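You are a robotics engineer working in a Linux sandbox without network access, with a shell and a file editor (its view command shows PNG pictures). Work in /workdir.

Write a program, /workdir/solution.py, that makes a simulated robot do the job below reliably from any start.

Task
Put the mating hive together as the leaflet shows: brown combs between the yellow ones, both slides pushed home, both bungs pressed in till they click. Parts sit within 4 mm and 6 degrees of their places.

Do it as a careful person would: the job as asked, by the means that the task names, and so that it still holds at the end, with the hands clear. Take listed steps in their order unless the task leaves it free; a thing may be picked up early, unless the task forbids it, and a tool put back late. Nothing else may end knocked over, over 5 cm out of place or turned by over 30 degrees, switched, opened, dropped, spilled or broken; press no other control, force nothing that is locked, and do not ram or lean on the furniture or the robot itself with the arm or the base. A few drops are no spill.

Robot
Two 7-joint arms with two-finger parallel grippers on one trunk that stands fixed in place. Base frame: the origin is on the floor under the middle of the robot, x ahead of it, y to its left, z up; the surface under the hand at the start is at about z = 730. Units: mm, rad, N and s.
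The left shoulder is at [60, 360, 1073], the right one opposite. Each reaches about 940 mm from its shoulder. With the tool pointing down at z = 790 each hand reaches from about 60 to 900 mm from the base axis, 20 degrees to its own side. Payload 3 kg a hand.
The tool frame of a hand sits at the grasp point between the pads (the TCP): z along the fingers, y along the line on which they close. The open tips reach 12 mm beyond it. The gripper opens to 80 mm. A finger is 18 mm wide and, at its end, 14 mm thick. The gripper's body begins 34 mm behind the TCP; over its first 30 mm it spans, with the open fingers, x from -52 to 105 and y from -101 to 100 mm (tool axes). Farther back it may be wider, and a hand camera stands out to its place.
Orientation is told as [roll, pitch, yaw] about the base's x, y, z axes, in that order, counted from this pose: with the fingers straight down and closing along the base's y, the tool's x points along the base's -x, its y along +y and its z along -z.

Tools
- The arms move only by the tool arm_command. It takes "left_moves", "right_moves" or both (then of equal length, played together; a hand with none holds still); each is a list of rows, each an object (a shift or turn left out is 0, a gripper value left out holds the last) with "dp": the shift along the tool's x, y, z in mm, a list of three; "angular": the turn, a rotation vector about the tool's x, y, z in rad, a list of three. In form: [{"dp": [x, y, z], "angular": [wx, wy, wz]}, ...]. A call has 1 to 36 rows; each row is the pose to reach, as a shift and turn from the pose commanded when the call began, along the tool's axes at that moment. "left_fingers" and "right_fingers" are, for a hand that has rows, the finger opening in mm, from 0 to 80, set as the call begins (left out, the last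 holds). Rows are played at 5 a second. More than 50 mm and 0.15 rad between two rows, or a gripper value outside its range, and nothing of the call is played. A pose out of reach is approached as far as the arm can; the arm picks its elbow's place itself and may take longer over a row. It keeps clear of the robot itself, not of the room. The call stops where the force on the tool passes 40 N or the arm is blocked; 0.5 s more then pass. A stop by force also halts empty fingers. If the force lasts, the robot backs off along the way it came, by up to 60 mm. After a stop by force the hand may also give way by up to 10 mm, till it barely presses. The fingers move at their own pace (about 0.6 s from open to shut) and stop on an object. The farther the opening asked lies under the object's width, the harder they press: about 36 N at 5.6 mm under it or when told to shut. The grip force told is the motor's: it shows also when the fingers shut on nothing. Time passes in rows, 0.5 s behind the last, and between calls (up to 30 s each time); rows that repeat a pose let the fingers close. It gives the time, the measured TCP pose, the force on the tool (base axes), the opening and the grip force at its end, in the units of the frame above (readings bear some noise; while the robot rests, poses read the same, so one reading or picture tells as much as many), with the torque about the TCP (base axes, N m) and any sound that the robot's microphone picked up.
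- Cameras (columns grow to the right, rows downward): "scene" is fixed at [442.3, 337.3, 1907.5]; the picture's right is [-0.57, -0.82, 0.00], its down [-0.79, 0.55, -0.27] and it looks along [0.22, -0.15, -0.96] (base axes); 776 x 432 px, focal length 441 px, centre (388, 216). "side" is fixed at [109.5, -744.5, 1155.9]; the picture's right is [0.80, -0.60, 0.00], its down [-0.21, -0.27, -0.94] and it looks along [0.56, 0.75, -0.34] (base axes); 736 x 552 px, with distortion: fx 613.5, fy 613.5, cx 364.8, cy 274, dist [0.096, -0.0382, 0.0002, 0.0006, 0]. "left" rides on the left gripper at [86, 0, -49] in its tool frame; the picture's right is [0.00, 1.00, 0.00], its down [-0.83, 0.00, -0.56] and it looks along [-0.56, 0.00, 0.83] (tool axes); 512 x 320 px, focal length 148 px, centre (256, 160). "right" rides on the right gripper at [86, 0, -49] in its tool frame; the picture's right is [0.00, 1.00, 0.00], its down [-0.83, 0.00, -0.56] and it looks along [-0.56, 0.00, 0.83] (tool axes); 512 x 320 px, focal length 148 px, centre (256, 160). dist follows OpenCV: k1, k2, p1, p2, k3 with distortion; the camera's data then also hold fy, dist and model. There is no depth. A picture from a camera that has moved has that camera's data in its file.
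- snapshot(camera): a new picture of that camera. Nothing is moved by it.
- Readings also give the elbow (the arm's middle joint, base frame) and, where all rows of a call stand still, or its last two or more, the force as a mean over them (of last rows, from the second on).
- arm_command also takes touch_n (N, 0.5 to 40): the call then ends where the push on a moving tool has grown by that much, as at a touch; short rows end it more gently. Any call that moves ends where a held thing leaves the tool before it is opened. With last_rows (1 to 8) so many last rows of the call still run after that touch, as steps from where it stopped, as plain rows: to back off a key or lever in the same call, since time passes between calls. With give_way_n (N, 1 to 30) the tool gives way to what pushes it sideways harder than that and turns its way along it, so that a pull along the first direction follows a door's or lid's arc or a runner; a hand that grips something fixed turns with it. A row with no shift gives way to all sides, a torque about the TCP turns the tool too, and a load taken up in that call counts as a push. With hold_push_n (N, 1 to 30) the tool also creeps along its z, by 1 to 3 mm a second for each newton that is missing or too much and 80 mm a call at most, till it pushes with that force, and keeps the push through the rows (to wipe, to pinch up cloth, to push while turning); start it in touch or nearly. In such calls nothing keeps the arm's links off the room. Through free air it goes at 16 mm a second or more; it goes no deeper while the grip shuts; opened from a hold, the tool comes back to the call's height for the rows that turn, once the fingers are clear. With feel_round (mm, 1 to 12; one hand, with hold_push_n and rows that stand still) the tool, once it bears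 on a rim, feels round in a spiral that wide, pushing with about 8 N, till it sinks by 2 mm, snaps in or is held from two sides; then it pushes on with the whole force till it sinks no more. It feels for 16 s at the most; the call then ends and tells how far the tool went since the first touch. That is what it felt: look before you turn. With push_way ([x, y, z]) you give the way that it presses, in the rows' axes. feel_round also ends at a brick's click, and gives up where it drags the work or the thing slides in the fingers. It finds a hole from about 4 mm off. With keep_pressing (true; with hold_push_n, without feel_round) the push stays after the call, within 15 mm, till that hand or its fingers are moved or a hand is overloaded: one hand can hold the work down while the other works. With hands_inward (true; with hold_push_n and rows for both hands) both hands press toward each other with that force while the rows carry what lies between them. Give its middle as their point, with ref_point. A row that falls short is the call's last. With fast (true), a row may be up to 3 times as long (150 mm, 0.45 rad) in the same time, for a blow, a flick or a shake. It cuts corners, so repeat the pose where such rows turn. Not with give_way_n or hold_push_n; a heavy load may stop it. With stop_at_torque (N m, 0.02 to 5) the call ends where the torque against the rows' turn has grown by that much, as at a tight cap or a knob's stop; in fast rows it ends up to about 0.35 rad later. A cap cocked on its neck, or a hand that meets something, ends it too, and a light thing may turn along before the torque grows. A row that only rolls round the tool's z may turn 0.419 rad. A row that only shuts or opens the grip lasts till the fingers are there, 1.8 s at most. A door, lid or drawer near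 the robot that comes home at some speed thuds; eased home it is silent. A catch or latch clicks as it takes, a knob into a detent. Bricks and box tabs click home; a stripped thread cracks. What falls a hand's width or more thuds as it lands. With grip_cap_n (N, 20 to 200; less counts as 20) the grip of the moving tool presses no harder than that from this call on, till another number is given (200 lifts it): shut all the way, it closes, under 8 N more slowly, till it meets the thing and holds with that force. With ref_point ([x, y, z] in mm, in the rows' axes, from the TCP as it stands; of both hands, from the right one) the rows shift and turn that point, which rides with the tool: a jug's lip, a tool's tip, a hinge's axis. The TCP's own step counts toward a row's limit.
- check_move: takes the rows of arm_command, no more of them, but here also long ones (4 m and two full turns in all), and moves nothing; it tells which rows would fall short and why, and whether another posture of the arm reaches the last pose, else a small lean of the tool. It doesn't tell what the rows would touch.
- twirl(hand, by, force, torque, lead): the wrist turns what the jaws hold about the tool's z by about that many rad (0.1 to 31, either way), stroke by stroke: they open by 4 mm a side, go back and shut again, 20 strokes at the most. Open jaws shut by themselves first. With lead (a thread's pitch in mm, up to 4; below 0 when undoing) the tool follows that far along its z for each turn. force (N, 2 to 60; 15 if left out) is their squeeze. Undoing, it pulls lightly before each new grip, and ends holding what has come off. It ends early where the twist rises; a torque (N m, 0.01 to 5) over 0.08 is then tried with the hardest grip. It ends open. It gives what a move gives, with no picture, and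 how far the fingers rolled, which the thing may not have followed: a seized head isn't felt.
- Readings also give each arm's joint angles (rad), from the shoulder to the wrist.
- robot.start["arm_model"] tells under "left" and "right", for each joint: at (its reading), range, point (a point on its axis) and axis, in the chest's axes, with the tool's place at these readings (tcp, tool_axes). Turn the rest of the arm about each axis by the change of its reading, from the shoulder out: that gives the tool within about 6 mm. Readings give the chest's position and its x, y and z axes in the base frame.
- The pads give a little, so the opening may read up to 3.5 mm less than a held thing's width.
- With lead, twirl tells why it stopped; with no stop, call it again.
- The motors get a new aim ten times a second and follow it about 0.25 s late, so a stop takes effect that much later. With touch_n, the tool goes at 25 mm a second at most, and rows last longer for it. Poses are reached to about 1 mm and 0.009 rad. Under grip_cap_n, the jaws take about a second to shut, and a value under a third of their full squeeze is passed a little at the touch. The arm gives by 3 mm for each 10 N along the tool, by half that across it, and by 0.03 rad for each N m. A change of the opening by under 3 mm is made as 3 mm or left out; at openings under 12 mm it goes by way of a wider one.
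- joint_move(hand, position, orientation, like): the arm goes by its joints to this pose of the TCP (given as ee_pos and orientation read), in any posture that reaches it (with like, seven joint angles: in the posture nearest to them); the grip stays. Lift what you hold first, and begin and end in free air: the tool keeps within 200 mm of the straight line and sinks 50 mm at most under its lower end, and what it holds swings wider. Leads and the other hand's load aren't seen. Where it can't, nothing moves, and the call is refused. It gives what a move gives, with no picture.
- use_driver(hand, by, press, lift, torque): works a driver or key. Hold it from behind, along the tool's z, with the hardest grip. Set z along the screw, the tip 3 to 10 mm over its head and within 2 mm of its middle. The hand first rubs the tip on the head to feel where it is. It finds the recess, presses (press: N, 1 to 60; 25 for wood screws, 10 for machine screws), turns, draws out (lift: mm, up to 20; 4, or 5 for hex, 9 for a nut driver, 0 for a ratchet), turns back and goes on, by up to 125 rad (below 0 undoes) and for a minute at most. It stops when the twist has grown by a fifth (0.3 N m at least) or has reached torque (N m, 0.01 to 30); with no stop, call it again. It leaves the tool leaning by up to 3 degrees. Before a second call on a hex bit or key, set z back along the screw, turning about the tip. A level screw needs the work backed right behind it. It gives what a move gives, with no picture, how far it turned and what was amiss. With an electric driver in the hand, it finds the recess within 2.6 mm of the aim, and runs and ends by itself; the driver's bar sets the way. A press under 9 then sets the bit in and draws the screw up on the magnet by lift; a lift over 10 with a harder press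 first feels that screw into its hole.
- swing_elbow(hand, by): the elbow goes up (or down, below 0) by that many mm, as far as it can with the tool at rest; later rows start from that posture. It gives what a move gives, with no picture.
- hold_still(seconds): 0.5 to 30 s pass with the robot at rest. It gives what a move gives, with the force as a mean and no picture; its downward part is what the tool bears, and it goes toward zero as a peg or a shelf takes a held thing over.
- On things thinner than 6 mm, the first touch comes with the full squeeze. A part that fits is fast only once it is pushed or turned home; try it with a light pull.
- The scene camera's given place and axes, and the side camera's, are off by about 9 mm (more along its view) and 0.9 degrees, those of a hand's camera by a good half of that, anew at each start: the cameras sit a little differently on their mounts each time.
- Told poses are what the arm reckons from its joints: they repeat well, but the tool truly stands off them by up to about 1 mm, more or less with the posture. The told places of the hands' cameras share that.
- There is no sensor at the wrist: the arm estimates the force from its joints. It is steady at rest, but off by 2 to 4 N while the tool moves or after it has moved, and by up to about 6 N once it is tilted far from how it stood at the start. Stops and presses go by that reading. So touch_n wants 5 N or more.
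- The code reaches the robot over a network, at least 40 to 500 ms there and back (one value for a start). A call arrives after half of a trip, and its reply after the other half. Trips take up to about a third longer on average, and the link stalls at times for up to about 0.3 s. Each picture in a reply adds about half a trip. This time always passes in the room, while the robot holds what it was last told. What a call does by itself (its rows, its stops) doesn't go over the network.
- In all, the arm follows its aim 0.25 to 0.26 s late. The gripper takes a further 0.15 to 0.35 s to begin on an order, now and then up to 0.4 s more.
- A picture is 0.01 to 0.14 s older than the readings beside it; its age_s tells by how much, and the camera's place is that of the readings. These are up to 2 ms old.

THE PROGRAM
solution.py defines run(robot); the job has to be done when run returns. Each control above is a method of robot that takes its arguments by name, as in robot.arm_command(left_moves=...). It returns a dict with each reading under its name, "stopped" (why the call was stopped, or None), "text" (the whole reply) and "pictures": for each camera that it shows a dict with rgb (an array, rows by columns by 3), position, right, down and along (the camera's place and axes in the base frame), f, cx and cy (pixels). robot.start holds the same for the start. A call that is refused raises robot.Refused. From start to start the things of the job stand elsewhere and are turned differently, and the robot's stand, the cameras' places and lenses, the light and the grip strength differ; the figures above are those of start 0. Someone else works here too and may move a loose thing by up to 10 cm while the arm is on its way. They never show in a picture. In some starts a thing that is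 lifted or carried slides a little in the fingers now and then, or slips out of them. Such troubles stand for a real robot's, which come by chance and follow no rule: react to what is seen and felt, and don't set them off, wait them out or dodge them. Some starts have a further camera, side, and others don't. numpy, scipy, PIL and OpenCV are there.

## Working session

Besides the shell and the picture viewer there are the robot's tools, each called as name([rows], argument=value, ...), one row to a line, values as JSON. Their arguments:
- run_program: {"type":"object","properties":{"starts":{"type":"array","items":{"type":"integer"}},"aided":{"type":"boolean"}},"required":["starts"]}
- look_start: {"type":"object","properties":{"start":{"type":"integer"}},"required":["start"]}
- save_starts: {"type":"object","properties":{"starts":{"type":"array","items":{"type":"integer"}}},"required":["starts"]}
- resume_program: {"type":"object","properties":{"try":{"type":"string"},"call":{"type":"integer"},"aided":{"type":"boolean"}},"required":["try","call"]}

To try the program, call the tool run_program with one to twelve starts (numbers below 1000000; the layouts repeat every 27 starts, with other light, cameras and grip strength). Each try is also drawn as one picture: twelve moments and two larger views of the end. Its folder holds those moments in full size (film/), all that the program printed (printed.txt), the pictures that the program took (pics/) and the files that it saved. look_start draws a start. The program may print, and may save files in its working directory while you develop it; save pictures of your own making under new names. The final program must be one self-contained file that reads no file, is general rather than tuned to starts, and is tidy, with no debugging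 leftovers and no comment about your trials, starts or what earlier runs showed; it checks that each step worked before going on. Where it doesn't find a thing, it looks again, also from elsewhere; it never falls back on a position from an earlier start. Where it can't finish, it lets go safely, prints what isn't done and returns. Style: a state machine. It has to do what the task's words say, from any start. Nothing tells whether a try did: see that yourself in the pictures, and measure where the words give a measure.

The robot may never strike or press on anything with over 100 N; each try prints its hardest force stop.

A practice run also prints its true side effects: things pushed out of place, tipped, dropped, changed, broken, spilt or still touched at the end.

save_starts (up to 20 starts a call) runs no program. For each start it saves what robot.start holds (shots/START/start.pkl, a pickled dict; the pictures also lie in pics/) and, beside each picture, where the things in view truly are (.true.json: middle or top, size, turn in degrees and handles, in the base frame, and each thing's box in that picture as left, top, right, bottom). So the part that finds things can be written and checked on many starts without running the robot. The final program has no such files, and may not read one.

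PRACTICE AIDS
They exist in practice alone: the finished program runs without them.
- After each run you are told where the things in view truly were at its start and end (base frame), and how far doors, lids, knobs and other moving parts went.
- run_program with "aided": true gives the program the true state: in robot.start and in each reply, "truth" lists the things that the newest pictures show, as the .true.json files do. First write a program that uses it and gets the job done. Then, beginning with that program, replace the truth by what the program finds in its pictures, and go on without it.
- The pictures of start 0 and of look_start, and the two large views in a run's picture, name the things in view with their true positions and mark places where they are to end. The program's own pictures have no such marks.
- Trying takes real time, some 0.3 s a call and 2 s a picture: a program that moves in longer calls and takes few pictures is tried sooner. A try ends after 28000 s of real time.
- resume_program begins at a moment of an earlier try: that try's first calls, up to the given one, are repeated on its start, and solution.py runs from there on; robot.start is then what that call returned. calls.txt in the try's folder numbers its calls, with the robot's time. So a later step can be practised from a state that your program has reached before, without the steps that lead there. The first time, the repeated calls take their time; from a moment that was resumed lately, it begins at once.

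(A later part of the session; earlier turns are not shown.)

```bash
cd /workdir && cat src/h_job.py
```

```text
# ---------------------------------------------------------- the state machine

# Two rounds of the bench, as poses of the left hand (x, y, z, yaw, tilt); mirrored for the right one.
TOURS = ([(600, 300, 1080, 0, -15), (690, 170, 1060, -35, -5), (790, 300, 1050, 0, 3), (700, 400, 1050, -90, -15),
          (690, 500, 1060, 30, -8)],
         [(640, 110, 1040, 0, -12), (770, 130, 1050, -40, 12), (700, 280, 1040, 40, -10), (780, 430, 1050, 10, 5),
          (620, 450, 1040, -30, -18)])
PATIENCE = 8  # Setbacks in one step.
MOST_MOVES = 20  # Plans for one step.
TIME_LIMIT = 2400
NUDGES = np.array([(0, 0), (0, 0), (1, 0), (-1, 0), (0, 1), (0, -1), (1, 1), (-1, 1), (-1, -1), (1, -1),
                   (2, 0), (-2, 0), (0, 2), (0, -2)])
PLAY = {"floor": 2.0, "feeder": 1.7, "roof": 1.9}


def vantage(hand, x, y, z, yaw, tilt):
    return tool_pose(x, y * SIDE[hand], z, yaw * SIDE[hand], tilt)


class State(Enum):
    SURVEY = auto()
    CHOOSE = auto()
    PLAN = auto()
    APPROACH = auto()
    GRIP = auto()
    DRAG = auto()
    PULL = auto()
    CARRY = auto()
    INSERT = auto()
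    RELEASE = auto()
    PUSH = auto()
    CHECK = auto()
    REVIEW = auto()
    RECOVER = auto()
    SEARCH = auto()
    FINISH = auto()
    END = auto()


class Job:
    """Each state is a method of the same name that gives the next state."""

    def __init__(self, robot):
        self.arms, self.bench, self.steps = Arms(robot), Bench(), leaflet()
        self.step, self.move, self.origin, self.lost, self.likely = self.steps[0], None, None, None, []
        self.reviews, self.tours = ["roof", None], 0

    def run(self, state=State.SURVEY):
        while state is not State.END:
            try:
                state = getattr(self, state.name.lower())()
            except (Trouble, Lost, self.arms.robot.Refused) as setback:
                print(f"{self.step.name}: {setback}")
                self.step.setbacks += 1
                self.lost = getattr(setback, "thing", None)
                hopeless = self.step.setbacks > PATIENCE + 3 * bool(self.bench.held)
                state = State.END if state is State.FINISH else State.FINISH if hopeless else State.RECOVER

    # Helpers

    def go(self, hand, end, opening, **options):
        """Takes a hand, with what it holds, to a pose by a clear route."""
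        arms = self.arms
        load = self.bench.held if self.bench.held and self.bench.held.hand == hand else None
        if max(apart(arms.tool(hand), end)) < 1.5 and (load or abs(arms.opening(hand) - opening) < 3):
            return
        path = route(hand, arms.tool(hand), end, max(opening, arms.opening(hand)), self.bench.standing, load)
        if path is None:
            raise Trouble("no clear route")
        arms.travel(hand, *path, fingers=None if load else opening, **options)

    def park(self, hand):
        self.go(hand, vantage(hand, *PARKING), 80)
        if self.arms.wound_up(hand):
            self.arms.unwind(hand)
        self.arms.raise_elbow(hand)

    def unwind(self, hand):
        """Has a wound-up arm change its posture, high up and as much nearer to its shoulder as that takes."""
        arms = self.arms
        high = shift(z=max(TABLE + 300 - arms.tool(hand)[2, 3], 1)) @ arms.tool(hand)
        inward = (vantage(hand, *PARKING) - high)[:3, 3] * [1, 1, 0]
        for _ in range(10):  # With a joint at its end, the arm climbs only bit by bit.
            if arms.tool(hand)[2, 3] > TABLE + 230 or arms.move(hand, high, pace=15) != OUT_OF_REACH:
                break
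        for share in (0, 0.3, 0.6):
            arms.move(hand, shift(*inward * share) @ high, pace=15)
            if arms.tool(hand)[2, 3] < TABLE + 200 or arms.unwind(hand):
                break

    def reach(self, hand, end, opening):
        """Takes an empty hand to its next work, with the other one out of the way."""
        self.park(OTHER[hand])
        self.go(hand, end, opening)
        if self.arms.wound_up(hand):
            self.unwind(hand)
            self.go(hand, end, opening)
        self.arms.raise_elbow(hand)

    def rise(self, hand, height=HOVER, spare=0):
        arms, tool = self.arms, self.arms.tool(hand)
        path = [within_reach(hand, above(tool, z), 2 + spare * z / height) for z in (2, 25, height)]
        stopped = arms.move(hand, *path, pace=15)
        if stopped == OUT_OF_REACH and arms.wound_up(hand):
            self.unwind(hand)
        elif stopped:
            raise Trouble(f"the {hand} hand can't rise: {stopped}")

    def look(self):
        return [self.arms.snapshot(hand) for hand in HANDS]

    def tour(self):
        """Views of the whole bench from the free hands, from other places than the last time."""
        views, held = [], self.bench.held
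        hands = without(HANDS, held and held.hand)
        for hand in hands:
            self.park(hand)
        if held:
            self.withdraw()
            self.go(held.hand, shift(z=40) @ vantage(held.hand, *PARKING), 0, pace=25, spin=5)
        for hand in hands:
            for spot in TOURS[self.tours % 2]:
                self.go(hand, vantage(hand, *spot), 80)
                views.append(self.arms.snapshot(hand))
            self.park(hand)
        self.tours += 1
        return views

    def circle(self, spot, height, slant=1 / 3):
        """Views of one spot from all round it, from that height over it or as low as there is room."""
        hand, views = "left" if spot[1] > 0 else "right", []
        for twist_angle in (70, -10, -90, -170):
            turned = Posture(hand, tool_pose(max(spot[0], 560), *spot[1:])).twisted(twist_angle)
            ends = (within_reach(hand, turned @ shift(slant * z, 0, -z)) for z in range(int(height), 400, 15))
            for end in itertools.islice((end for end in ends if hand_clear(hand, end, 80, self.bench.standing, 20)), 1):
                self.reach(hand, end, 80)
            views.append(self.arms.snapshot(hand))
        return views

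    def hunt(self, thing, views, radius):
        """Searches these views for a part that may have fallen over, and looks from close by if they leave a doubt."""
        bench, last = self.bench, thing.pose
        certain = bench.find_fallen(thing, views, radius, self.likely)
        toppled_feeder = thing.kind == "feeder" and lean_of(thing.pose) > 20  # Its opening shows only from the side.
        if certain and thing.kind != "bung" and not toppled_feeder:
            return True
        views = self.circle(thing.middle, 30 + 1.2 * thing.shape.radius, 0.7 if toppled_feeder else 1 / 3)
        if bench.find_fallen(thing, views, 50, self.likely):
            return True
        bench.hand_over(thing, last)
        return False

    def holding(self, offset):
        """The tool pose that has the held thing at that offset from its place."""
        return self.move.place.at(offset) @ inverse(self.move.thing.pose)

    def watch(self, margin=0.22):
        """Measures the thing in hand and its host in the same pictures; gives how far out of its place it is."""
        thing, hand, _, place, _ = self.move
        views = self.look()
        self.bench.measure_held(thing, views, margin)
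        if place.host:
            self.bench.measure(place.host, views, (5, 3, 2))
        return place.miss(self.arms.tool(hand) @ thing.pose)[0]

    def align(self, offset):
        for _ in range(3):
            self.arms.travel(self.move.hand, self.holding(offset), pace=5, touch_n=9)
            self.watch()
            if max(apart(self.arms.aims[self.move.hand], self.holding(offset))) < 0.8:
                break

    def thread(self, first, last, aside):
        """Takes the thing in hand past a catch, trying a little to each side if it snags."""
        thing, hand, _, place, _ = self.move
        level = thing.kind == "floor"  # Its thin edge is stroked down over the slot till it finds it.
        across = np.array([UP, 0 * UP]) if level else turn("z", 25 * self.step.setbacks)[:2, :3]
        stroke = 2.5 * UP * level
        marks = ((first + 4, 1), (0.8 * first + 0.2 * last, 1), (0.2 * first + 0.8 * last, -1), (last, 0))
        for nudge in NUDGES[:4 if level else None] @ across * PLAY.get(thing.kind, 1.4):
            offsets = [place.outward * out + stroke * share + aside + nudge for out, share in marks]
            self.align(offsets[0])
            touched = self.arms.move(hand, *map(self.holding, offsets), pace=1.5, touch_n=8)
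            if touched:
                self.check_grip()
                self.arms.travel(hand, shift(*place.host.pose[:3, :3] @ place.outward * 3) @ self.arms.tool(hand), pace=2)
            if self.watch(0.1 if touched else 0.22) < last + (5 if level else 2.5) and not touched:
                return
        raise Trouble("it doesn't go in")

    def check_grip(self):
        if self.arms.opening(self.move.hand) < self.move.grip.width / 2:
            raise Trouble("the fingers are empty")

    def withdraw(self):
        """Eases the thing in hand out of where it is."""
        thing, hand = self.move[:2]
        tool, way = self.arms.tool(hand), 22 * UP
        if thing.kind == "floor":
            slot = self.steps[0].places(self.bench.all("body")[0])[0]
            out, aside = slot.miss(tool @ thing.pose)
            if -5 < out < 134 and np.linalg.norm(aside) < 7:
                way = slot.host.pose[:3, :3] @ slot.outward * (136 - out)
        self.arms.travel(hand, shift(*way) @ tool, pace=5)

    def let_go(self, thing, opening, host=None):
        hand = thing.hand
        self.bench.hand_over(thing, self.arms.tool(hand) @ thing.pose, host=host)
        self.arms.fingers(hand, opening)

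    def next_step(self):
        return next((step for step in self.steps if not step.done), None)

    # States

    def survey(self):
        wanted, views = Counter(step.kind for step in self.steps) + Counter(["body"]), []
        for _ in range(3):
            views += self.tour()
            self.bench.things = identify(views[-20:])
            missing = wanted - Counter(thing.kind for thing in self.bench.things)
            if not missing and all(thing.is_sure for thing in self.bench.things if thing.kind not in FRAMES):
                break
        if missing:
            print("Not found:", ", ".join(missing))
        Planner.edge = Finder(views, self.bench.things).edge()
        return State.FINISH if missing else State.CHOOSE

    def choose(self):
        step = self.next_step()
        if self.reviews and self.reviews[0] == (step and step.kind):
            return State.REVIEW
        self.step = step or self.step
        return State.PLAN if step else State.FINISH

    def plan(self):
        step, things = self.step, self.bench.things
        step.plans += 1
        if step.setbacks > PATIENCE or step.plans > MOST_MOVES or self.arms.reply["clock"] > TIME_LIMIT:
            return State.FINISH
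        parts = [step.thing] if step.thing else without(self.bench.all(step.kind), *(other.thing for other in self.steps))
        body, places = self.bench.all("body")[0], step.places(self.bench.all(step.host)[0])
        planners = [Planner(part, things) for part in sorted(parts, key=lambda part: (bool(part.host), part.rests))]
        ideas = [lambda: step.entered() and step.pushes < 3 and planners[0].push(step.place()),
                 lambda: step.kind == "grid" and parts[0].host and Stands(body, things).better(step, parts[0], 1.5),
                 *(partial(planner.direct if planner.thing.host else planner.find, places) for planner in planners),
                 lambda: step.entered() and planners[0].push(step.place()),
                 lambda: planners[0].thing.host and planners[0].find(places),
                 lambda: (step.entered() or not step.thing) and Stands(body, things).better(step, planners[0].thing),
                 lambda: planners[0].make_room(places, Planner.find),
                 lambda: planners[0].slide(places),
                 lambda: planners[0].make_room(places, Planner.slide),
                 lambda: not planners[0].thing.host and Stands(body, things).aside(step, planners[0].thing)]
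        self.move = next(filter(None, (idea() for idea in ideas)), None)
        if self.move is None and max(step.misses()) < 7:
            print(f"{step.name}: it may be a little off its place, but can't be reached to mend that")
            step.accept()
            return State.CHOOSE
        if self.move is None:
            step.setbacks += 2
            raise Trouble("no way to do it")
        return {Transfer: State.APPROACH, Pull: State.PULL, Push: State.PUSH}[type(self.move)]

    def approach(self):
        thing, hand, grip, _, _ = self.move
        planned, kind, things = thing.pose, thing.kind, self.bench.things
        self.reach(hand, above(planned @ grip.taking, HOVER), grip.opening)
        views = self.look()
        self.bench.locate(thing, views)
        if thing.host and thing.host.kind == "rack":
            tell_apart(family(thing.host, things)[1:], views, things)
        return State.PLAN if thing.kind != kind or max(apart(planned, thing.pose)) > 5 else State.GRIP

    def grip(self):
        thing, hand, grip, place, track = self.move
        arms, planned = self.arms, thing.pose
        arms.travel(hand, above(planned @ grip.taking, 28), pace=15)
        self.bench.locate(thing, [arms.snapshot(hand)], (4, 2))
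        if apart(planned, thing.pose)[1] > 30:
            self.rise(hand, 45)
            return State.PLAN
        tool = thing.pose @ grip.taking
        arms.move(hand, above(tool, 28), above(tool, 2), tool, pace=3, touch_n=9)
        if max(apart(arms.tool(hand), tool)) > 2.5 or not -4 < arms.fingers(hand, 0) - grip.width < 4 + abs(grip.cant) / 2:
            thing.failed_grips.append((hand, grip))
            raise Lost(thing) if len(thing.failed_grips) % 2 == 0 else Trouble("the fingers didn't get hold of the part")
        if track:
            return State.DRAG
        self.origin = place if thing.host and thing.host.kind in ("body", "crown") else present_place(thing)
        self.bench.hand_over(thing, gripped(inverse(arms.tool(hand)) @ thing.pose, grip), hand)
        return State.CARRY

    def drag(self):
        thing, hand, grip, _, track = self.move
        # Scraping over the bench would shake the floor slide out, so once that is in the body is lifted a little.
        lift, tools = shift(z=12 if self.steps[0].thing else 2), [pose @ grip.pose for pose in track]
        try:
            self.arms.travel(hand, lift @ self.arms.tool(hand), *(lift @ tool for tool in tools), pace=10, spin=2.5)
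            self.arms.travel(hand, tools[-1], pace=3)
        finally:
            reached = self.arms.tool(hand) @ inverse(grip.pose)
            self.bench.relocate(thing, on_table(*reached[:2, 3], yaw_of(reached)))
        self.arms.fingers(hand, grip.opening)
        self.rise(hand)
        self.bench.measure(thing, self.look(), (10, 6, 3, 2))
        return State.PLAN

    def pull(self):
        thing, hand, point, press, way = self.move
        arms, planned = self.arms, thing.pose
        self.reach(hand, above(press, HOVER), 0)
        self.bench.measure(thing, self.look())
        if max(apart(planned, thing.pose)) > 5:
            return State.PLAN
        moved = (thing.middle - apply(planned, thing.shape.middle)) * [1, 1, 0]
        arms.travel(hand, shift(*moved) @ press, pace=12)
        if not arms.move(hand, shift(*moved - 24 * UP) @ press, pace=1.2, touch_n=7):
            raise Lost(thing)
        start = arms.tool(hand)
        arms.move(hand, shift(*way - moved) @ start, pace=6, hold_push_n=12, push_way=(start[:3, :3].T @ -UP).tolist())
        poses = towed(thing, point + moved, (arms.tool(hand) - start)[:3, 3] * [1, 1, 0])
        thing.pose, thing.rests = laid_flat(thing, poses[-1]), True
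        self.rise(hand)
        self.bench.measure(thing, self.look(), (12, 6, 3, 2), [poses[0], laid_flat(thing, poses[len(poses) // 2])])
        return State.PLAN

    def carry(self):
        _, hand, grip, place, _ = self.move
        self.withdraw()
        self.go(hand, within_reach(hand, shift(z=SAG) @ self.holding(place.way[0])), grip.width, pace=25, spin=5)
        return State.INSERT

    def insert(self):
        thing, hand, _, place, _ = self.move
        arms, end = self.arms, place.way[-1] @ place.outward
        out = self.watch(margin=0)
        if place.catches:
            before = place.outward * (place.catches[0][0] + 4)
            arms.travel(hand, *map(self.holding, [*place.way[:-1][:2], before]), pace=5, touch_n=9)
        for first, out in place.catches:
            # The roof has to pass the crown board, which may lie a little off the body, before it meets the body.
            crown = thing.kind == "roof" and first > 15 and next(step for step in self.steps if step.kind == "crown")
            self.thread(first, out, crown.place().miss(crown.thing.pose)[1] if crown else 0)
        early = out > end + 9 and arms.move(hand, self.holding(place.outward * (end + 6)), pace=5, touch_n=10)
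        if early and place.host:
            raise Trouble("it stops short of its place")
        firm = thing.kind == "gate" and bool(place.host)
        if not early:
            arms.move(hand, self.holding(place.outward * (end or (-8 if firm else -1.5))), pace=1.2, touch_n=16 if firm else 7)
        self.check_grip()
        return State.RELEASE

    def release(self):
        thing, hand, grip, place, _ = self.move
        self.let_go(thing, letting_go(thing, grip, place), place.host)
        if not place.host:
            thing.pose, thing.rests = place.settled, place is not self.origin or stands_on_bench(place.pose)
        elif place.host.kind == self.step.host:
            self.step.thing, self.step.pushes = thing, 0
        self.rise(hand, 45)
        return State.PLAN if self.step.entered() else State.CHECK

    def push(self):
        thing, hand, poke = self.move
        step, arms, place = self.step, self.arms, self.step.place()

        def tool(out):
            return place.host.pose @ shift(*place.outward * out) @ poke

        self.reach(hand, above(tool(max(step.misses()[0], 0) + 9), 45), 0)
        self.bench.locate(thing, self.look(), place=place)
        if step.seated():
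            step.accept()
            return State.CHOOSE
        if not step.entered():
            raise Trouble("it isn't in its way in")
        start, clicks = tool(max(step.misses()[0], 0) + 9), arms.clicks
        step.pushes += 1
        arms.travel(hand, above(start, 45), above(start, 2), start, pace=5, touch_n=9)
        if thing.kind == "floor":
            arms.move(hand, tool(-3), pace=2, touch_n=12)
        else:
            for depth, pace in ((5, 2), (10, 2), (15, 2), (20, 2), (30, 1 + step.pushes * 2)):
                if arms.move(hand, tool(-depth), pace=pace) or arms.clicks > clicks:
                    break
            step.clicked |= arms.clicks > clicks
        arms.travel(hand, tool(9), above(tool(9), 45), pace=8, fingers=None)
        thing.pose = place.host.pose @ place.pose
        return State.CHECK

    def check(self):
        thing, step = self.move.thing, self.step
        if not (thing.host and thing.host.kind == step.host):
            self.bench.locate(thing, self.look(), (8, 5, 3, 2))
            return State.CHOOSE
        views = self.look()
        self.bench.locate(thing, views, place=step.place())
        if not step.seated():
            self.rise(self.move.hand, 50)
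            self.bench.locate(thing, views + self.look(), place=step.place())
        if not step.seated():
            raise Trouble("it isn't home")
        step.accept()
        return State.CHOOSE

    def review(self):
        """Looks over the parts that later work can shift, before the roof goes on and at the end."""
        body, kinds = self.bench.all("body")[0], ("floor", "crown" if self.reviews.pop(0) else "roof")
        x, y, _ = apply(body.pose, [0, -50, 0])
        hand = "left" if y > 20 else "right"
        self.reach(hand, within_reach(hand, tool_pose(x, y, TABLE + 235, yaw_of(body.pose) + 90, 5)), 80)
        views = self.look()
        for step in self.steps:
            if step.done and step.kind in kinds:
                self.bench.locate(step.thing, views, place=step.place())
                if step.seated(0.7):
                    step.accept()
                else:
                    step.done, step.pushes = False, 0
        return State.CHOOSE

    def recover(self):
        arms, held = self.arms, self.bench.held
        self.likely = []
        if self.step.kind == "roof" and not self.step.thing:  # The crown board may have shifted into its way.
            self.reviews = ["roof", None]
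        if held and arms.fingers(held.hand, 0) < self.move.grip.width / 2:
            self.let_go(held, 30)
            self.lost, self.likely = held, [self.origin, self.move.place]
        elif held and not self.lost and (self.step.setbacks % 2 == 0 or self.step.setbacks > PATIENCE):
            held.failed_grips.append((held.hand, self.move.grip))
            self.move = self.move._replace(place=self.origin)
        for hand in without(HANDS, self.bench.held and self.bench.held.hand):
            if arms.tool(hand)[2, 3] < TABLE + 230:
                if isinstance(self.move, Transfer) and 2 < arms.opening(hand) < self.move.grip.opening - 3:
                    arms.fingers(hand, min(arms.opening(hand) + 8, self.move.grip.opening))
                self.rise(hand, spare=5 * self.step.setbacks)
        for hand in filter(arms.wound_up, HANDS):
            if self.bench.held and held.hand == hand and held.kind == "floor":
                self.withdraw()
            self.unwind(hand)
        if self.bench.held:
            return State.SEARCH if self.lost else State.CARRY
        return State.SEARCH if self.lost or self.step.setbacks % 2 == 0 else State.CHOOSE

    def search(self):
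        """Looks for a lost thing from here, then from all round it; failing that, looks at everything again."""
        lost, bench, dropped = self.lost, self.bench, bool(self.likely)
        may_lie = lost and lost.kind in PARTS and not bench.held
        found = lost and not (dropped or may_lie and lost.failed_grips) and bench.find_again(lost, self.look(), 170, 0.5)
        if may_lie and not found:
            found = self.hunt(lost, self.circle(np.r_[lost.middle[:2], TABLE], 200 + lost.shape.radius), 200)
        if not found:
            views = self.tour()
            for thing in [thing for thing in bench.standing if not thing.host and thing is not lost]:
                try:
                    bench.measure(thing, nearest_views(views, thing, 5))
                except Lost:
                    bench.find_again(thing, views, 170, 0.4)
            if lost and not (self.hunt(lost, views, 450) if may_lie else bench.find_again(lost, views, 450, 0.4)):
                raise Lost(lost)
        if dropped:
            self.step.claim(lost, bench.all(self.step.host)[0])
        for step in self.steps:
            step.done = step.done and step.seated(0.7)
        return State.CARRY if bench.held else State.CHOOSE

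    def finish(self):
        for step in self.steps:
            if not step.done:
                print("Not done:", step.name)
        held = self.bench.held
        if held:
            hand, tool = held.hand, self.arms.tool(held.hand)
            lowest = apply(tool @ held.pose, held.shape.corners)[:, 2].min()
            self.arms.move(hand, shift(z=TABLE - lowest) @ tool, pace=4, touch_n=7)
            self.let_go(held, self.move.grip.opening)
            self.rise(hand)
        for hand in HANDS:
            self.park(hand)
        return State.END
```

```bash
cd /workdir && cat src/f_plan.py
```

```text
# ------------------------------------------------------------------ planning

@dataclass(eq=False)
class Grip:
    """The tool's pose in a thing's frame, the thing's width there, and how wide the fingers come to it.

    A canted grip takes a plate at a slant, and the jaws turn the plate in line as it is lifted."""
    pose: np.ndarray
    width: float
    opening: float
    cost: float
    cant: float = 0.0

    @cached_property
    def taking(self):
        return self.pose @ turn("x", self.cant)

    @cached_property
    def corners(self):
        """The corners of the open hand, in the thing's frame."""
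        return np.vstack([apply(pose, shape.corners) for shape, pose in hand_bodies(self.pose, self.opening)])


Transfer = namedtuple("Transfer", "thing hand grip place track", defaults=[None])
Pull = namedtuple("Pull", "thing hand point press way")
Push = namedtuple("Push", "thing hand poke")
FLIPS = (np.eye(4), HALF_TURN)
HOVER = 70.0
LAST_RESORT = 100.0  # The cost of a grip that is taken only if no other one reaches.
SAG = 8.0  # Room under a carried thing for it to slide into.
TIPS = {"gate": -76, "bung": 17}  # How far out of an attitude of rest a part can be let go, to tip into it.
SLOT_WAYS = {"rack": ((108, 0), [(9, 2)]), "block": ((30, 0), [(20, 14)])}


class Place:
    """Where a thing is to go: a pose on a host (or on the bench), and the way in as shifts from it.

    A plain number stands for a shift outward.  The catches are the stretches on which the thing could snag.
    A thing that is let go leaning tips into the settled pose."""

    def __init__(self, host, pose, way=(10, 0), catches=(), outward=UP, settled=None):
        self.host, self.pose, self.catches = host, pose, catches
        self.settled = pose if settled is None else settled
        self.outward = np.array(outward, float)
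        self.way = [self.outward * offset if np.isscalar(offset) else np.array(offset, float) for offset in way]

    def at(self, offset=(0, 0, 0)):
        return (self.host.pose if self.host else np.eye(4)) @ shift(*offset) @ self.pose

    def miss(self, pose):
        """How far out of this place a thing at that pose is, and how far to the side of the way in."""
        offset = (self.host.pose[:3, :3].T if self.host else np.eye(3)) @ (pose - self.at())[:3, 3]
        return offset @ self.outward, offset - offset @ self.outward * self.outward


def present_place(thing):
    """The place in which a thing stands, for putting it back."""
    if not thing.host:
        return Place(None, thing.pose)
    return Place(thing.host, inverse(thing.host.pose) @ thing.pose, *SLOT_WAYS[thing.host.kind])


def pinch(x, y, tip, yaw, tilt):
    """The tool pose that has the fingers' lowest corner at that height."""
    angle = np.radians(tilt)
    return tool_pose(x, y, tip + 12.6 * np.cos(angle) + 9.5 * abs(np.sin(angle)), yaw, tilt)


def poking(point, way, tool):
    """The pose, turned like tool, at which shut fingertips that come that way touch the point."""
    edge = apply(tool, [9.5 * np.clip(10 * tool[:3, 0] @ way, -1, 1), 0, 12])
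    return shift(*(point - edge)) @ tool


def fan(x, y, tip, yaw, width, opening, tilts=(0, 10, 20, 30), cost=0.0):
    """Grips from above, with the hand tilted either way."""
    return [Grip(pinch(x, y, tip, yaw + side, way * tilt), width, opening, cost + 0.5 * (tilt / 30) ** 2)
            for tilt in tilts for way in (1, -1)[:1 + (tilt > 0)] for side in (0, 180)]


def slanted(x, z, lean, width, opening, cost=0.0, turned=np.eye(4)):
    """The two grips that close along y, with the hand leaning by that angle."""
    return [Grip(turned @ tool_pose(x, 0, z, 0, lean) @ flip, width, opening, cost) for flip in FLIPS]


def round_rim(half, height, width, opening, inset=8, sides=30):
    """Grips on the two faces of a plate, all round its rim."""
    grips = []
    for y, z in set(itertools.product((-1, 0, 1), repeat=2)) - {(0, 0)}:
        depth, spread = (inset, 60) if y and z else (inset - 4, sides)
        anchor = shift(0, y * (half - depth), height / 2 + z * (height / 2 - depth)) @ turn("x", np.degrees(np.arctan2(-y, z)))
        for lean in range(-spread, spread + 1, 15):
            grips += slanted(0, 0, lean, width, opening, abs(lean) / 100, anchor @ turn("z", 90))
    return grips


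def canted(grips, *angles):
    return [replace(grip, cost=grip.cost + angle / 30, cant=way * angle) for grip in grips for angle in angles for way in (-1, 1)]


def by_lugs():
    """Grips on a lug of a frame that lies flat."""
    return [grip for end in (-1, 1) for face in (-1, 1) for lean, out, up in ((20, 64.5, 7.6), (30, 65.5, 8.2), (40, 66.2, 8.3))
            for grip in slanted(0, 0, end * lean, 10, 26, lean / 60,
                                shift(face * up, end * out, 87) @ turn("y", 90 * face) @ turn("z", -90))]


GRIPS = {
    "body": [grip for y in (-62, 62) for x in (-88, -45, 0, 36, 90) for grip in fan(x, y, 88, 0, 14, 36, (0, 15), abs(x) / 200)]
    + [grip for y in (-62, 62) for x in (-86, 86) for grip in fan(x, y, 101, 0, 14, 36, (28, 40), LAST_RESORT + 8)]
    + [grip for x in (-129, 129) for y in (-32, 0, 32) for grip in fan(x, y, 101, 90, 14, 36, (0, 15, 28, 40), LAST_RESORT)],
    "floor": [Grip(tool_pose(0, -24.5, 17, 90, tilt), 22.6, 45, (tilt - 22) / 20) for tilt in (22, 27)]
    + fan(0, -20.5, 4, 90, 22.6, 45, (0,), 1.0),
    "gate": [grip for lean in (5, 15, 25, 35, 45, 55, 70, 90, 110)
             for grip in slanted(-18.5, 70 if lean < 30 else 67, lean, 15.2, 34, 0.5 * ((lean - 25) / 30) ** 2)]
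    + [replace(grip, pose=turn("y", -90) @ grip.pose) for grip in fan(65.5, 0, 3.5, 90, 17, 34, (0, 12, 24, 34), 2)],
    "grid": fan(0, 0, 82, 90, 3.8, 24),
    "feeder": fan(0, 0, 78, 0, 8, 30, (0, 8, 16, 24)),
    "comb": fan(0, 0, 77, 90, 16, 28, (0, 10, 20, 28, 35)) + fan(0, 0, 83, 90, 16, 22.5, cost=1.0),
    "foundation": fan(0, 0, 85.5, 90, 16, 28, (0, 10, 20, 28, 35)) + fan(0, 0, 85.5, 90, 16, 22.5, cost=1.0),
    "crown": fan(0, 0, 11.5, 0, 14.6, 40) + fan(0, 0, 11.5, 90, 54, 78, cost=0.2),
    "bung": [grip for yaw in range(0, 180, 30) for grip in fan(0, 0, 10.5, yaw, 33.6, 56, (0, 15, 28))],
    "roof": fan(0, 0, 70, 0, 17.6, 42, (0, 10, 20, 30)),
}
# For a part that has fallen over: further grips, and the attitudes in which it can rest halfway to upright.
RESCUES = {
    "gate": ([grip for x, z, opening in ((0, 58, 76), (0, 64, 68), (5, 28, 70)) for lean in range(-132, 130, 12)
              for grip in slanted(x, z, lean, 59.6, opening, (76 - opening) / 20)]
             + [replace(grip, cost=grip.cost + 1) for grip in round_rim(29.8, 74, 4, 26)], [turn("y", GATE_RESTS[1])]),
    "grid": (round_rim(54, 104, 3.8, 26, 10), [turn("x", 90), turn("x", -90), turn("x", 180)]),
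    "feeder": (round_rim(51, 98.4, 46.2, 68, 12) + [grip for way in (-1, 1) for lean in (36, 42, 50)
                                                    for grip in slanted(way * 3, 92, way * lean, 8, 28)],
               [turn("x", 90), turn("x", -90)]),
    "bung": ([grip for yaw in range(0, 360, 30) for lean in (42, 48, 62, 75, 90, 105, 120, 133)
              for grip in slanted(0, 0, lean, 33.6, 56, 0, shift(z=16 if lean < 90 else 7) @ turn("z", yaw)
                                  @ turn("y", -lean) @ shift(z=3) @ turn("y", lean))]
             + [grip for yaw in range(0, 180, 15) for grip in fan(0, 0, 13, yaw, 33.6, 44, (0, 20), 1.0)], [turn("y", 90)]),
    **dict.fromkeys(FRAMES, (round_rim(50, 92, 15.4, 32) + by_lugs() + fan(0, 0, 87.5, 90, 16, 26, cost=1.0),
                             [turn("x", 82.4), turn("x", -82.4)])),
}
CANTED = {"grid": canted(round_rim(54, 104, 3.8, 32, 11, 45), 20, 32, 44),
          "feeder": canted(round_rim(51, 98.4, 46.2, 78, 11, 45), 20, 28),
          **dict.fromkeys(FRAMES, canted(round_rim(50, 92, 15.4, 46, 11, 45), 20, 30, 40))}
# Where shut fingertips can press on a part to draw it in, from its middle, and at what cost.
DRAWS = {"roof": [(x, y, abs(x) / 60 + abs(y) / 4) for x in (0, -70, 70, -120, 120) for y in (0, -50, 50)],
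         "crown": [(x, y, abs(x) / 60) for x in (0, -112, 112) for y in (-52, 52)]}
# Where shut fingertips can push a part home, in the axes of its host and from its origin, and at what cost.
POKES = {"floor": [(poking(np.array([x, y, z]), np.array([0, 1, 0]), tool_pose(0, 0, 0, 90 + yaw, tilt) @ flip),
                    abs(x) / 50 + abs(yaw) / 40 + abs(tilt - 28) / 30)
                   for x, y, z in ((0, -30.7, 11), (-50, -7.3, 9), (50, -7.3, 9))
                   for yaw in (0, -20, 20) for tilt in (16, 28, 36) for flip in FLIPS],
         "bung": [(poking(22.4 * UP, -UP, tool_pose(0, 0, 0, yaw, tilt)), abs(tilt) / 40)
                  for yaw in range(0, 360, 30) for tilt in (0, -15, 15, -28, 28)]}


def gap(one, pose, other, other_pose, limit):
    """The distance between two shapes, or the limit if they are farther apart."""
    relative = inverse(other_pose) @ pose
    if np.linalg.norm(apply(relative, one.middle) - other.middle) > one.radius + other.radius + limit:
        return limit
    least = limit
    for source, target, T in ((one, other, relative), (other, one, inverse(relative))):
        points = apply(T, source.shell)
        points = points[((points > target.low - limit - 4) & (points < target.high + limit + 4)).all(1)]
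        if not len(points):
            break
        least = min(least, target.distance(points).min())
    return least


def shape_clear(shape, pose, things, margin):
    return all(gap(shape, pose, thing.shape, thing.pose, margin) >= margin for thing in things)


def bench_clear(shape, pose, margin):
    if apply(pose, shape.corners)[:, 2].min() > TABLE + margin:
        return True
    x, _, z = apply(pose, np.vstack([shape.corners, shape.shell])).T
    return not ((z < TABLE + margin) & (x > Planner.edge - margin - 4)).any()


def hand_clear(hand, tool, opening, things, margin=0.5):
    """Whether the fingers keep that margin from the bench and the things, and the arm a wider one."""
    for shape, pose in hand_bodies(tool, opening):
        room = margin if shape is FINGER else margin + 2.5
        if not (bench_clear(shape, pose, room) and shape_clear(shape, pose, things, room)):
            return False
    centres, radii = Posture(hand, tool).balls()
    return all((thing.shape.distance(apply(inverse(thing.pose), centres)) > radii + margin).all()
               for thing in things if apply(thing.pose, thing.shape.corners)[:, 2].max() > (centres[:, 2] - radii).min())


def effort(hand, *tools):
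    """The worst strain in these poses; infinite if the arm can't take one of them."""
    worst = 0.0
    for tool in tools:
        posture = tool[2, 2] < -0.3 and Posture(hand, tool)
        if not (posture and posture.feasible):
            return np.inf
        worst = max(worst, posture.strain)
    return worst


def winding(hand, start, end):
    """By how many degrees the wrist turns between two poses."""
    return abs(Posture(hand, end).twist - Posture(hand, start).twist)


def above(tool, height):
    """The pose from which a hand comes down to this one; a tilted hand goes the last bit along its fingers."""
    steep = tool[2, 2] > -0.75 or abs(tool[2, 1]) > 0.15
    return shift(z=height) @ tool @ shift(z=-20 if steep else -7 * (tool[2, 2] > -0.97))


def shaft_clear(hand, tool, opening, things):
    """Whether a hand can come down to this pose."""
    shaft = [tool] + [above(tool, z) for z in (2, 10, 20, 40, HOVER, 110)]
    return all(hand_clear(hand, pose, opening, things) for pose in shaft)


def letting_go(thing, grip, place):
    """The opening at which a hand lets go."""
    return grip.width + 4 if thing.kind in FRAMES and place.host else grip.opening


def family(thing, things):
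    """A thing with all that it carries."""
    return [thing] + [member for guest in things if guest.host is thing for member in family(guest, things)]


def without(things, *unwanted):
    return [thing for thing in things if thing not in unwanted]


class Planner:
    """Finds ways to move one thing, with all that it carries, among the others."""

    edge = -np.inf  # The x of the bench's near edge, as the survey has found it.

    def __init__(self, thing, things, fallen=False, pose=None):
        grips, attitudes = RESCUES[thing.kind] if fallen else ([], [])
        self.thing, self.grips, self.tip = thing, GRIPS[thing.kind] + grips, TIPS.get(thing.kind, 0) * fallen
        self.attitudes = attitudes + [turn("y", GATE_RESTS[0] if thing.kind == "gate" else 0)]
        self.pose, self.things, self.members = thing.pose if pose is None else pose, things, family(thing, things)
        self.others, self.canted = without(things, *self.members), CANTED.get(thing.kind, []) * (fallen and not thing.host)

    def copies(self, pose):
        """The thing and its guests as they would stand with the thing at that pose."""
        moved, copies = pose @ inverse(self.thing.pose), {}
        for member in self.members:
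            copies[member] = Thing(member.kind, moved @ member.pose, host=copies.get(member.host))
        return list(copies.values())

    def options(self, poses, among=None):
        """The hands and grips whose arm can hold the thing in all these poses, easiest first."""
        if among is None:
            among = [(1.5 * self.thing.failed_grips.count((hand, grip)), hand, grip) for hand in HANDS for grip in self.grips]
        lowest = min(poses, key=lambda pose: pose[2, 3])[2]
        rated = [(max(cost, grip.cost + effort(hand, *(pose @ grip.pose for pose in poses))), hand, grip)
                 for cost, hand, grip in among if (grip.corners @ lowest[:3]).min() + lowest[3] > TABLE]
        return sorted((option for option in rated if option[0] < np.inf), key=lambda option: option[0])

    def takes(self, pose, among=None):
        return self.options([pose, shift(z=HOVER) @ pose], among)

    @cached_property
    def holds(self):
        """The hands and grips whose arm can reach the thing where it is."""
        tools, failed = [(grip, self.pose @ grip.taking) for grip in self.canted], self.thing.failed_grips
        rated = [(grip.cost + effort(hand, tool, above(tool, HOVER)) + 1.5 * failed.count((hand, grip)), hand, grip)
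                 for grip, tool in tools for hand in HANDS if tool[2, 2] < -0.3]
        return self.takes(self.pose) + [option for option in rated if option[0] < np.inf]

    def puts(self, place, among=None):
        return self.options([place.at(offset) for offset in place.way], among)

    def can_take(self, hand, grip, pose):
        return shaft_clear(hand, pose @ grip.taking, grip.opening, self.others + self.copies(pose))

    def can_put(self, hand, grip, place):
        end = place.at(place.way[-1])
        shares = () if place.settled is place.pose else (0.2, 0.4, 0.6)
        falling = [Thing(self.thing.kind, between(place.pose, place.settled, share)) for share in shares]
        if self.thing.kind == "gate" and place.host and place.host.kind == "body" and (grip.pose @ CAMERA)[0, 3] > 0:
< truncated lines 287-447 >
...e[..., 0]].min(-1)
        return room.ravel()

    def trail(self, node):
        """The nodes from the start to that one."""
        nodes = [node]
        while self.previous[nodes[-1]] >= 0:
            nodes.append(self.previous[nodes[-1]])
        return nodes[::-1]

    def path(self, node):
        stands = np.vstack([self.here, self.nodes[self.trail(node)[1:] or [node]]])
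        stands[:, 2] = np.unwrap(stands[:, 2], period=360)
        for _ in range(3):
            stands[1:-1] = (stands[:-2] + stands[1:-1] + stands[2:]) / 3
        return [on_table(*stand) for stand in stands]


def towed(thing, point, way):
    """The poses through which a thing slides when that point of it is moved along the way; a heavy one swings round."""
    poses, count = [thing.pose], int(np.linalg.norm(way) / 18) + 1
    for k in range(count):
        pivot = point + way * k / count
        arm = (pivot - apply(poses[-1], thing.shape.middle)) * [1, 1, 0] * (thing.kind == "roof")
        angle = np.cross(arm, way / count)[2] / (arm @ arm + 0.6 * thing.shape.radius ** 2)
        poses.append(shift(*way / count) @ about(pivot, turn("z", np.degrees(angle))) @ poses[-1])
    return poses


class Slider(Planner):
    """Finds ways to press on a thing that can't be gripped where it lies, and to slide it to where it can."""

    def top(self, offset):
        """The point on top of the thing, over that offset from its middle."""
        sky = apply(self.pose, self.thing.shape.middle + offset) + 300 * UP
        return sky - self.thing.shape.cast(apply(inverse(self.pose), sky), -self.pose[2:3, :3])[0][0] * UP

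    def is_free(self, poses, margin):
        """Whether the thing keeps that margin on the way, or gets no nearer to those that it is close to."""
        for other in self.others:
            gaps = [gap(self.thing.shape, pose, other.shape, other.pose, margin) for pose in poses]
            if min(gaps) < gaps[0] - 1.5:
                return False
        return True

    def press(self, point, way):
        """The easiest way to go that way with shut fingertips on that point, or None."""
        presses = [pinch(*point + 10 * UP, yaw, tilt) for yaw in range(0, 360, 15) for tilt in (0, 12, -12, 24, -24, 36, -36, 45)]
        rated = [(effort(hand, press, shift(z=HOVER) @ press, shift(*way) @ press) + 1 + press[2, 2], hand, press)
                 for hand in HANDS for press in presses]
        for cost, hand, press in sorted(rated, key=lambda option: option[0])[:90]:
            tools = (shift(*way * share - 10 * UP) @ press for share in np.linspace(0, 1, int(np.linalg.norm(way) / 18) + 2))
            if (cost < 1.5 and shaft_clear(hand, press, 0, self.others + self.members)
                    and all(hand_clear(hand, tool, 0, self.others) for tool in tools)):
                return Pull(self.thing, hand, point, press, way)
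        return None

    def draw_in(self, places):
        """A slide that brings the roof or the crown board within reach of a grip, else as near as it can, or None."""
        ways = [(length / 20 + cost, self.top([x, y, 0]), apply(turn("z", heading), [length, 0, 0]))
                for x, y, cost in DRAWS[self.thing.kind] for heading in range(105, 256, 25) for length in range(20, 161, 20)]
        nearest, best = self.thing.middle[0] - 25, None
        for _, point, way in sorted(ways, key=lambda way: way[0]) if any(self.endings(places)) and not self.thing.host else ():
            *_, end = poses = towed(self.thing, point, way)
            pull = shape_clear(self.thing.shape, end, self.others, 12) and self.is_free(poses, 12) and self.press(point, way)
            if pull and all(Planner(self.thing, self.things, pose=shift(x=x) @ end).direct(places) for x in (0, 15)):
                return pull
            if pull and end[0, 3] < nearest:
                nearest, best = end[0, 3], pull
        return best

    def fetch(self, places):
        """The first leg of a slide that brings a fallen part to where it can be set up again, or None."""
        thing, stages = self.thing, self.stages(places)
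        point = self.top([0, 0, 41 * (thing.kind in FRAMES)])  # A frame is pressed on its top bar.
        if thing.host or thing.kind == "bung" or not (stages[1:] and stages[1] and TABLE < point[2] < TABLE + 75):
            return None
        here, flat = thing.middle * [1, 1, 0], laid_flat(thing, self.pose)
        lanes = Lanes(here, apply(flat, thing.shape.edge_points) - here, self.others,
                      self.edge + 24 + np.arange(0, 400, 10), np.arange(-600, 601, 10), [0])
        row, column = (lanes.nodes[:, :2] - lanes.nodes[0, :2]).round().T
        spaced = (row % 30 == 0) & (column % 30 == 0) & (lanes.room > 10) & (np.linalg.norm(lanes.nodes - here, axis=1) > 15)
        goals = [node for node in np.argsort(lanes.cost) if spaced[node]
                 and (np.minimum(np.maximum.accumulate(rooms := lanes.room[lanes.trail(node)]), 3) < rooms + 2).all()]
        inland = [node for node in goals if row[node] > 30 and thing.kind != "grid"]
        for goal in inland[:8] + [node for node in goals if row[node] == 0][:10] + inland[8:80:4]:
            if all(self.recover(shift(*lanes.nodes[goal] - here + (x, 0, 0)) @ flat, stages) for x in (0, 4)):
                ways = [pose[:3, 3] * [1, 1, 0] - here for pose in lanes.path(goal)[:1:-1]]
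                legs = (self.press(point, way) for way in ways[::2] if self.is_free(towed(thing, point, way), 4))
                if pull := next(filter(None, legs), None):
                    return pull
        return None


def route(hand, start, end, opening, things, load=None):
    """A path up from start, across and down to end that is clear, for a load (in the tool's frame) too."""
    def free(tool):
        sagged = load and shift(z=-SAG) @ tool @ load.pose
        return ((load is None or shape_clear(load.shape, sagged, things, 8) and bench_clear(load.shape, sagged, 5))
                and Posture(hand, tool).stretch < FULL_STRETCH + 2 and hand_clear(hand, tool, opening, things, 8))

    level = max(start[2, 3], end[2, 3])
    for rise in range(0, 260, 20):
        ends = [within_reach(hand, shift(z=level + rise - pose[2, 3]) @ pose) for pose in (start, end)]
        line = [ends[0]] + sweep(hand, *ends)
        for bulge in (0, 45, 90)[:1 + 2 * (len(line) > 6)]:
            path = [shift(x=-bulge * np.sin(np.pi * k / (len(line) - 1))) @ tool for k, tool in enumerate(line)]
            if all(free(path[k]) for k in np.argsort(np.arange(len(path)) * 0.618 % 1)):
                return path + [end]
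    return None


def awkwardness(x, y, yaw, step):
    """How badly the body stands for that step.  The slides need room in front of it, the rest wants it near."""
    depth = x - (815 if step.kind in ("floor", "gate") else 730)
    return (depth / 45) ** 2 + ((y + 15) / 60) ** 2 + (wrap(yaw + 90) / 20) ** 2


class Stands(Lanes):
    """Where on the bench the body can be slid to, and by which way."""

    def __init__(self, body, things):
        self.body, self.planner = body, Planner(body, things)
        outline = np.vstack([apply(member.pose, member.shape.edge_points[::3]) for member in self.planner.copies(np.eye(4))])
        outline = outline[(outline[:, 2] < 20) & ((abs(outline[:, :2]) > (135, 68)).any(1))]
        super().__init__(np.r_[body.pose[:2, 3], yaw_of(body.pose)], outline, self.planner.others,
                         np.arange(700, 1001, 10), np.arange(-260, 201, 10), np.arange(-180, 180, 5))
        self.allowed = (self.room > 9) & (self.cost > 0) & (abs(self.nodes[:, 2] + 90) <= 20)

    def carries(self, part):
        """Whether a part has fallen onto the body."""
        return part not in self.planner.members and (abs(apply(inverse(self.body.pose), part.middle)[:2]) < (136, 69)).all()

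    def suits(self, node, step, part, direct):
        """Whether the step can be done with the body there, or a little off that stand."""
        for slack in ((3, 0, 0), (-3, 3, 0), (-3, -3, 0)):
            copies = self.planner.copies(on_table(*self.nodes[node] + slack))
            things = self.planner.others + copies
            if any(copy.kind == "floor" and not Planner(copy, things).push(leaflet()[0].places(copies[0])[0]) for copy in copies):
                return False
            mover, places = Planner(part, things), step.places(next(copy for copy in copies if copy.kind == step.host))
            if part not in self.planner.members and not (mover.direct(places) if direct else mover.find(places)):
                return False
        return True

    def better(self, step, part, gain=-np.inf):
        """The first drag toward a stand that suits the step and is by that gain less awkward, or None."""
        rating = awkwardness(*self.nodes.T, step)
        goals = np.flatnonzero(self.allowed & (rating < awkwardness(*self.here, step) - gain) & (not self.carries(part)))
        goals = goals[np.argsort((rating + self.cost / 40 + np.maximum(20 - self.room, 0) / 10)[goals])]
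        goal = next(itertools.chain((node for node in goals[:900] if self.suits(node, step, part, True)),
                                    (node for node in goals[:900:23] if self.suits(node, step, part, False))), None)
        return None if goal is None else self._drag(self.path(goal))

    def aside(self, step, part):
        """The first drag toward a stand that leaves a fallen part more room and still serves the step, or None."""
        distance, present = (np.hypot(*(stands[..., :2] - part.middle[:2]).T) for stands in (self.nodes, self.here))
        goals = np.flatnonzero(self.allowed & (distance > present + 40) & (present < 300) & (not self.carries(part)))
        for goal in goals[np.argsort((self.cost / 8 - distance)[goals])][:1500:15]:
            copies = self.planner.copies(on_table(*self.nodes[goal]))
            places = step.places(next(copy for copy in copies if copy.kind == step.host))
            if any(Planner(part, self.planner.others + copies).endings(places[:4])) and (drag := self._drag(self.path(goal))):
                return drag
        return None

    def _drag(self, path):
        """The grip that takes the body farthest along the path."""
        planner, rated = self.planner, []
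        for _, hand, grip in planner.takes(path[0]):
            strains = list(itertools.takewhile(lambda strain: strain < 1.3, (effort(hand, pose @ grip.pose) for pose in path)))
            if len(strains) > 1:
                count = len(strains)
                rated.append((grip.cost + max(strains) - count - 3 * (count == len(path)), count, hand, grip))
        for _, count, hand, grip in sorted(rated, key=lambda option: option[0]):
            if (planner.can_take(hand, grip, path[0]) and planner.can_take(hand, grip, path[count - 1])
                    and all(hand_clear(hand, pose @ grip.pose, grip.width, planner.others, 5) for pose in path[:count:2])):
                return Transfer(self.body, hand, grip, Place(None, path[count - 1]), path[1:count])
        return None


# ---------------------------------------------------------------- the leaflet

class Step:
    """One part's place in the hive, and how far the work on it has come."""

    def __init__(self, name, kind, seat, way, *catches, host="body", outward=UP):
        self.name, self.kind, self.seat, self.way, self.catches = name, kind, seat, way, catches
        self.host, self.outward = host, outward
        self.thing, self.done, self.clicked = None, False, False
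        self.plans = self.pushes = self.setbacks = 0

    def places(self, host):
        turns = {"floor": (0,), "gate": (0,), "bung": range(0, 360, 30)}.get(self.kind, (0, 180))
        return [Place(host, self.seat @ turn("z", angle), self.way, self.catches, self.outward) for angle in turns]

    def place(self):
        """The place that the step's part is nearest to."""
        return min(self.places(self.thing.host), key=lambda place: apart(place.at(), self.thing.pose)[1])

    def misses(self):
        """How far the part is out of its place, to the side of it, and turned from it."""
        if not (self.thing and self.thing.host and self.thing.host.kind == self.host):
            return np.inf, np.inf, np.inf
        place, pose = self.place(), self.thing.pose
        out, aside = place.miss(pose)
        return out, np.linalg.norm(aside), lean_of(pose) if self.kind == "bung" else apart(place.at(), pose)[1]

    def claim(self, thing, host):
        """Takes a dropped part as this step's if it has fallen into the step's place."""
        misses = [(np.linalg.norm(place.miss(thing.pose)[1]), abs(place.miss(thing.pose)[0]), apart(place.at(), thing.pose)[1])
                  for place in self.places(host)]
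        if thing.kind == self.kind and any(aside < 5 and out < 9 and angle < 16 for aside, out, angle in misses):
            self.thing, thing.host, thing.rests = thing, host, False
            self.done = self.seated()

    def entered(self):
        """Whether the part only wants a push."""
        out, aside, angle = self.misses()
        return self.kind in POKES and out < self.catches[-1][0] + 3 and aside < 5 and angle < 12

    def accept(self):
        """Notes the step as done.  All but the crown board is held in place more exactly than it can be measured."""
        self.done = True
        if self.kind != "crown":
            self.thing.pose = self.place().at()

    def seated(self, slack=0.0):
        """Whether the part is in its place; a bung must have clicked, or be right down after the hardest pushes."""
        out, aside, angle = self.misses()
        if self.kind == "bung":
            return (self.clicked or self.pushes > 2 and out < 1.2) and max(abs(out), aside) < 5
        return (-4 < out - slack < (1.8 if self.kind == "floor" else 3.0) and angle < 5.5
                and aside - slack < {"crown": 2.2, "grid": 5.0}.get(self.kind, 3.3))


def leaflet():
    return ([Step("floor slide", "floor", shift(0, -69, 8.7), [(0, -134, 25), 134, 70, 14], (128, 119), outward=(0, -1, 0)),
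             Step("entrance slide", "gate", shift(-139, 0, 16.5), [(-10, 0, 66), 62, 0], (53, 47)),
             Step("queen grid", "grid", shift(GROOVE, 0, 17), [120, 0], (94, 87)),
             Step("feeder", "feeder", shift(95.5, 0, 17), [120, 0], (108, 90))]
            + [Step(f"brown comb {k}", "comb", shift(NOTCHES[k], 0, 29), [108, 0], (14, 2)) for k in (2, 1, 3)]
            + [Step("yellow frame by the grid", "foundation", shift(NOTCHES[4], 0, 29), [108, 7.5], (14, 8)),
               Step("yellow frame by the entrance", "foundation", shift(NOTCHES[0], 0, 29), [108, 11.5], (14, 12)),
               Step("crown board", "crown", shift(0, 0, 125), [20, 0], (3, 2))]
            + [Step(f"bung {k + 1}", "bung", shift(x, 0, 0), [22, 0], (7, 5), host="crown") for k, x in enumerate(HOLES)]
            + [Step("roof", "roof", shift(0, 0, 111.5), [52, 0], (22, 17), (14, 9))])
```

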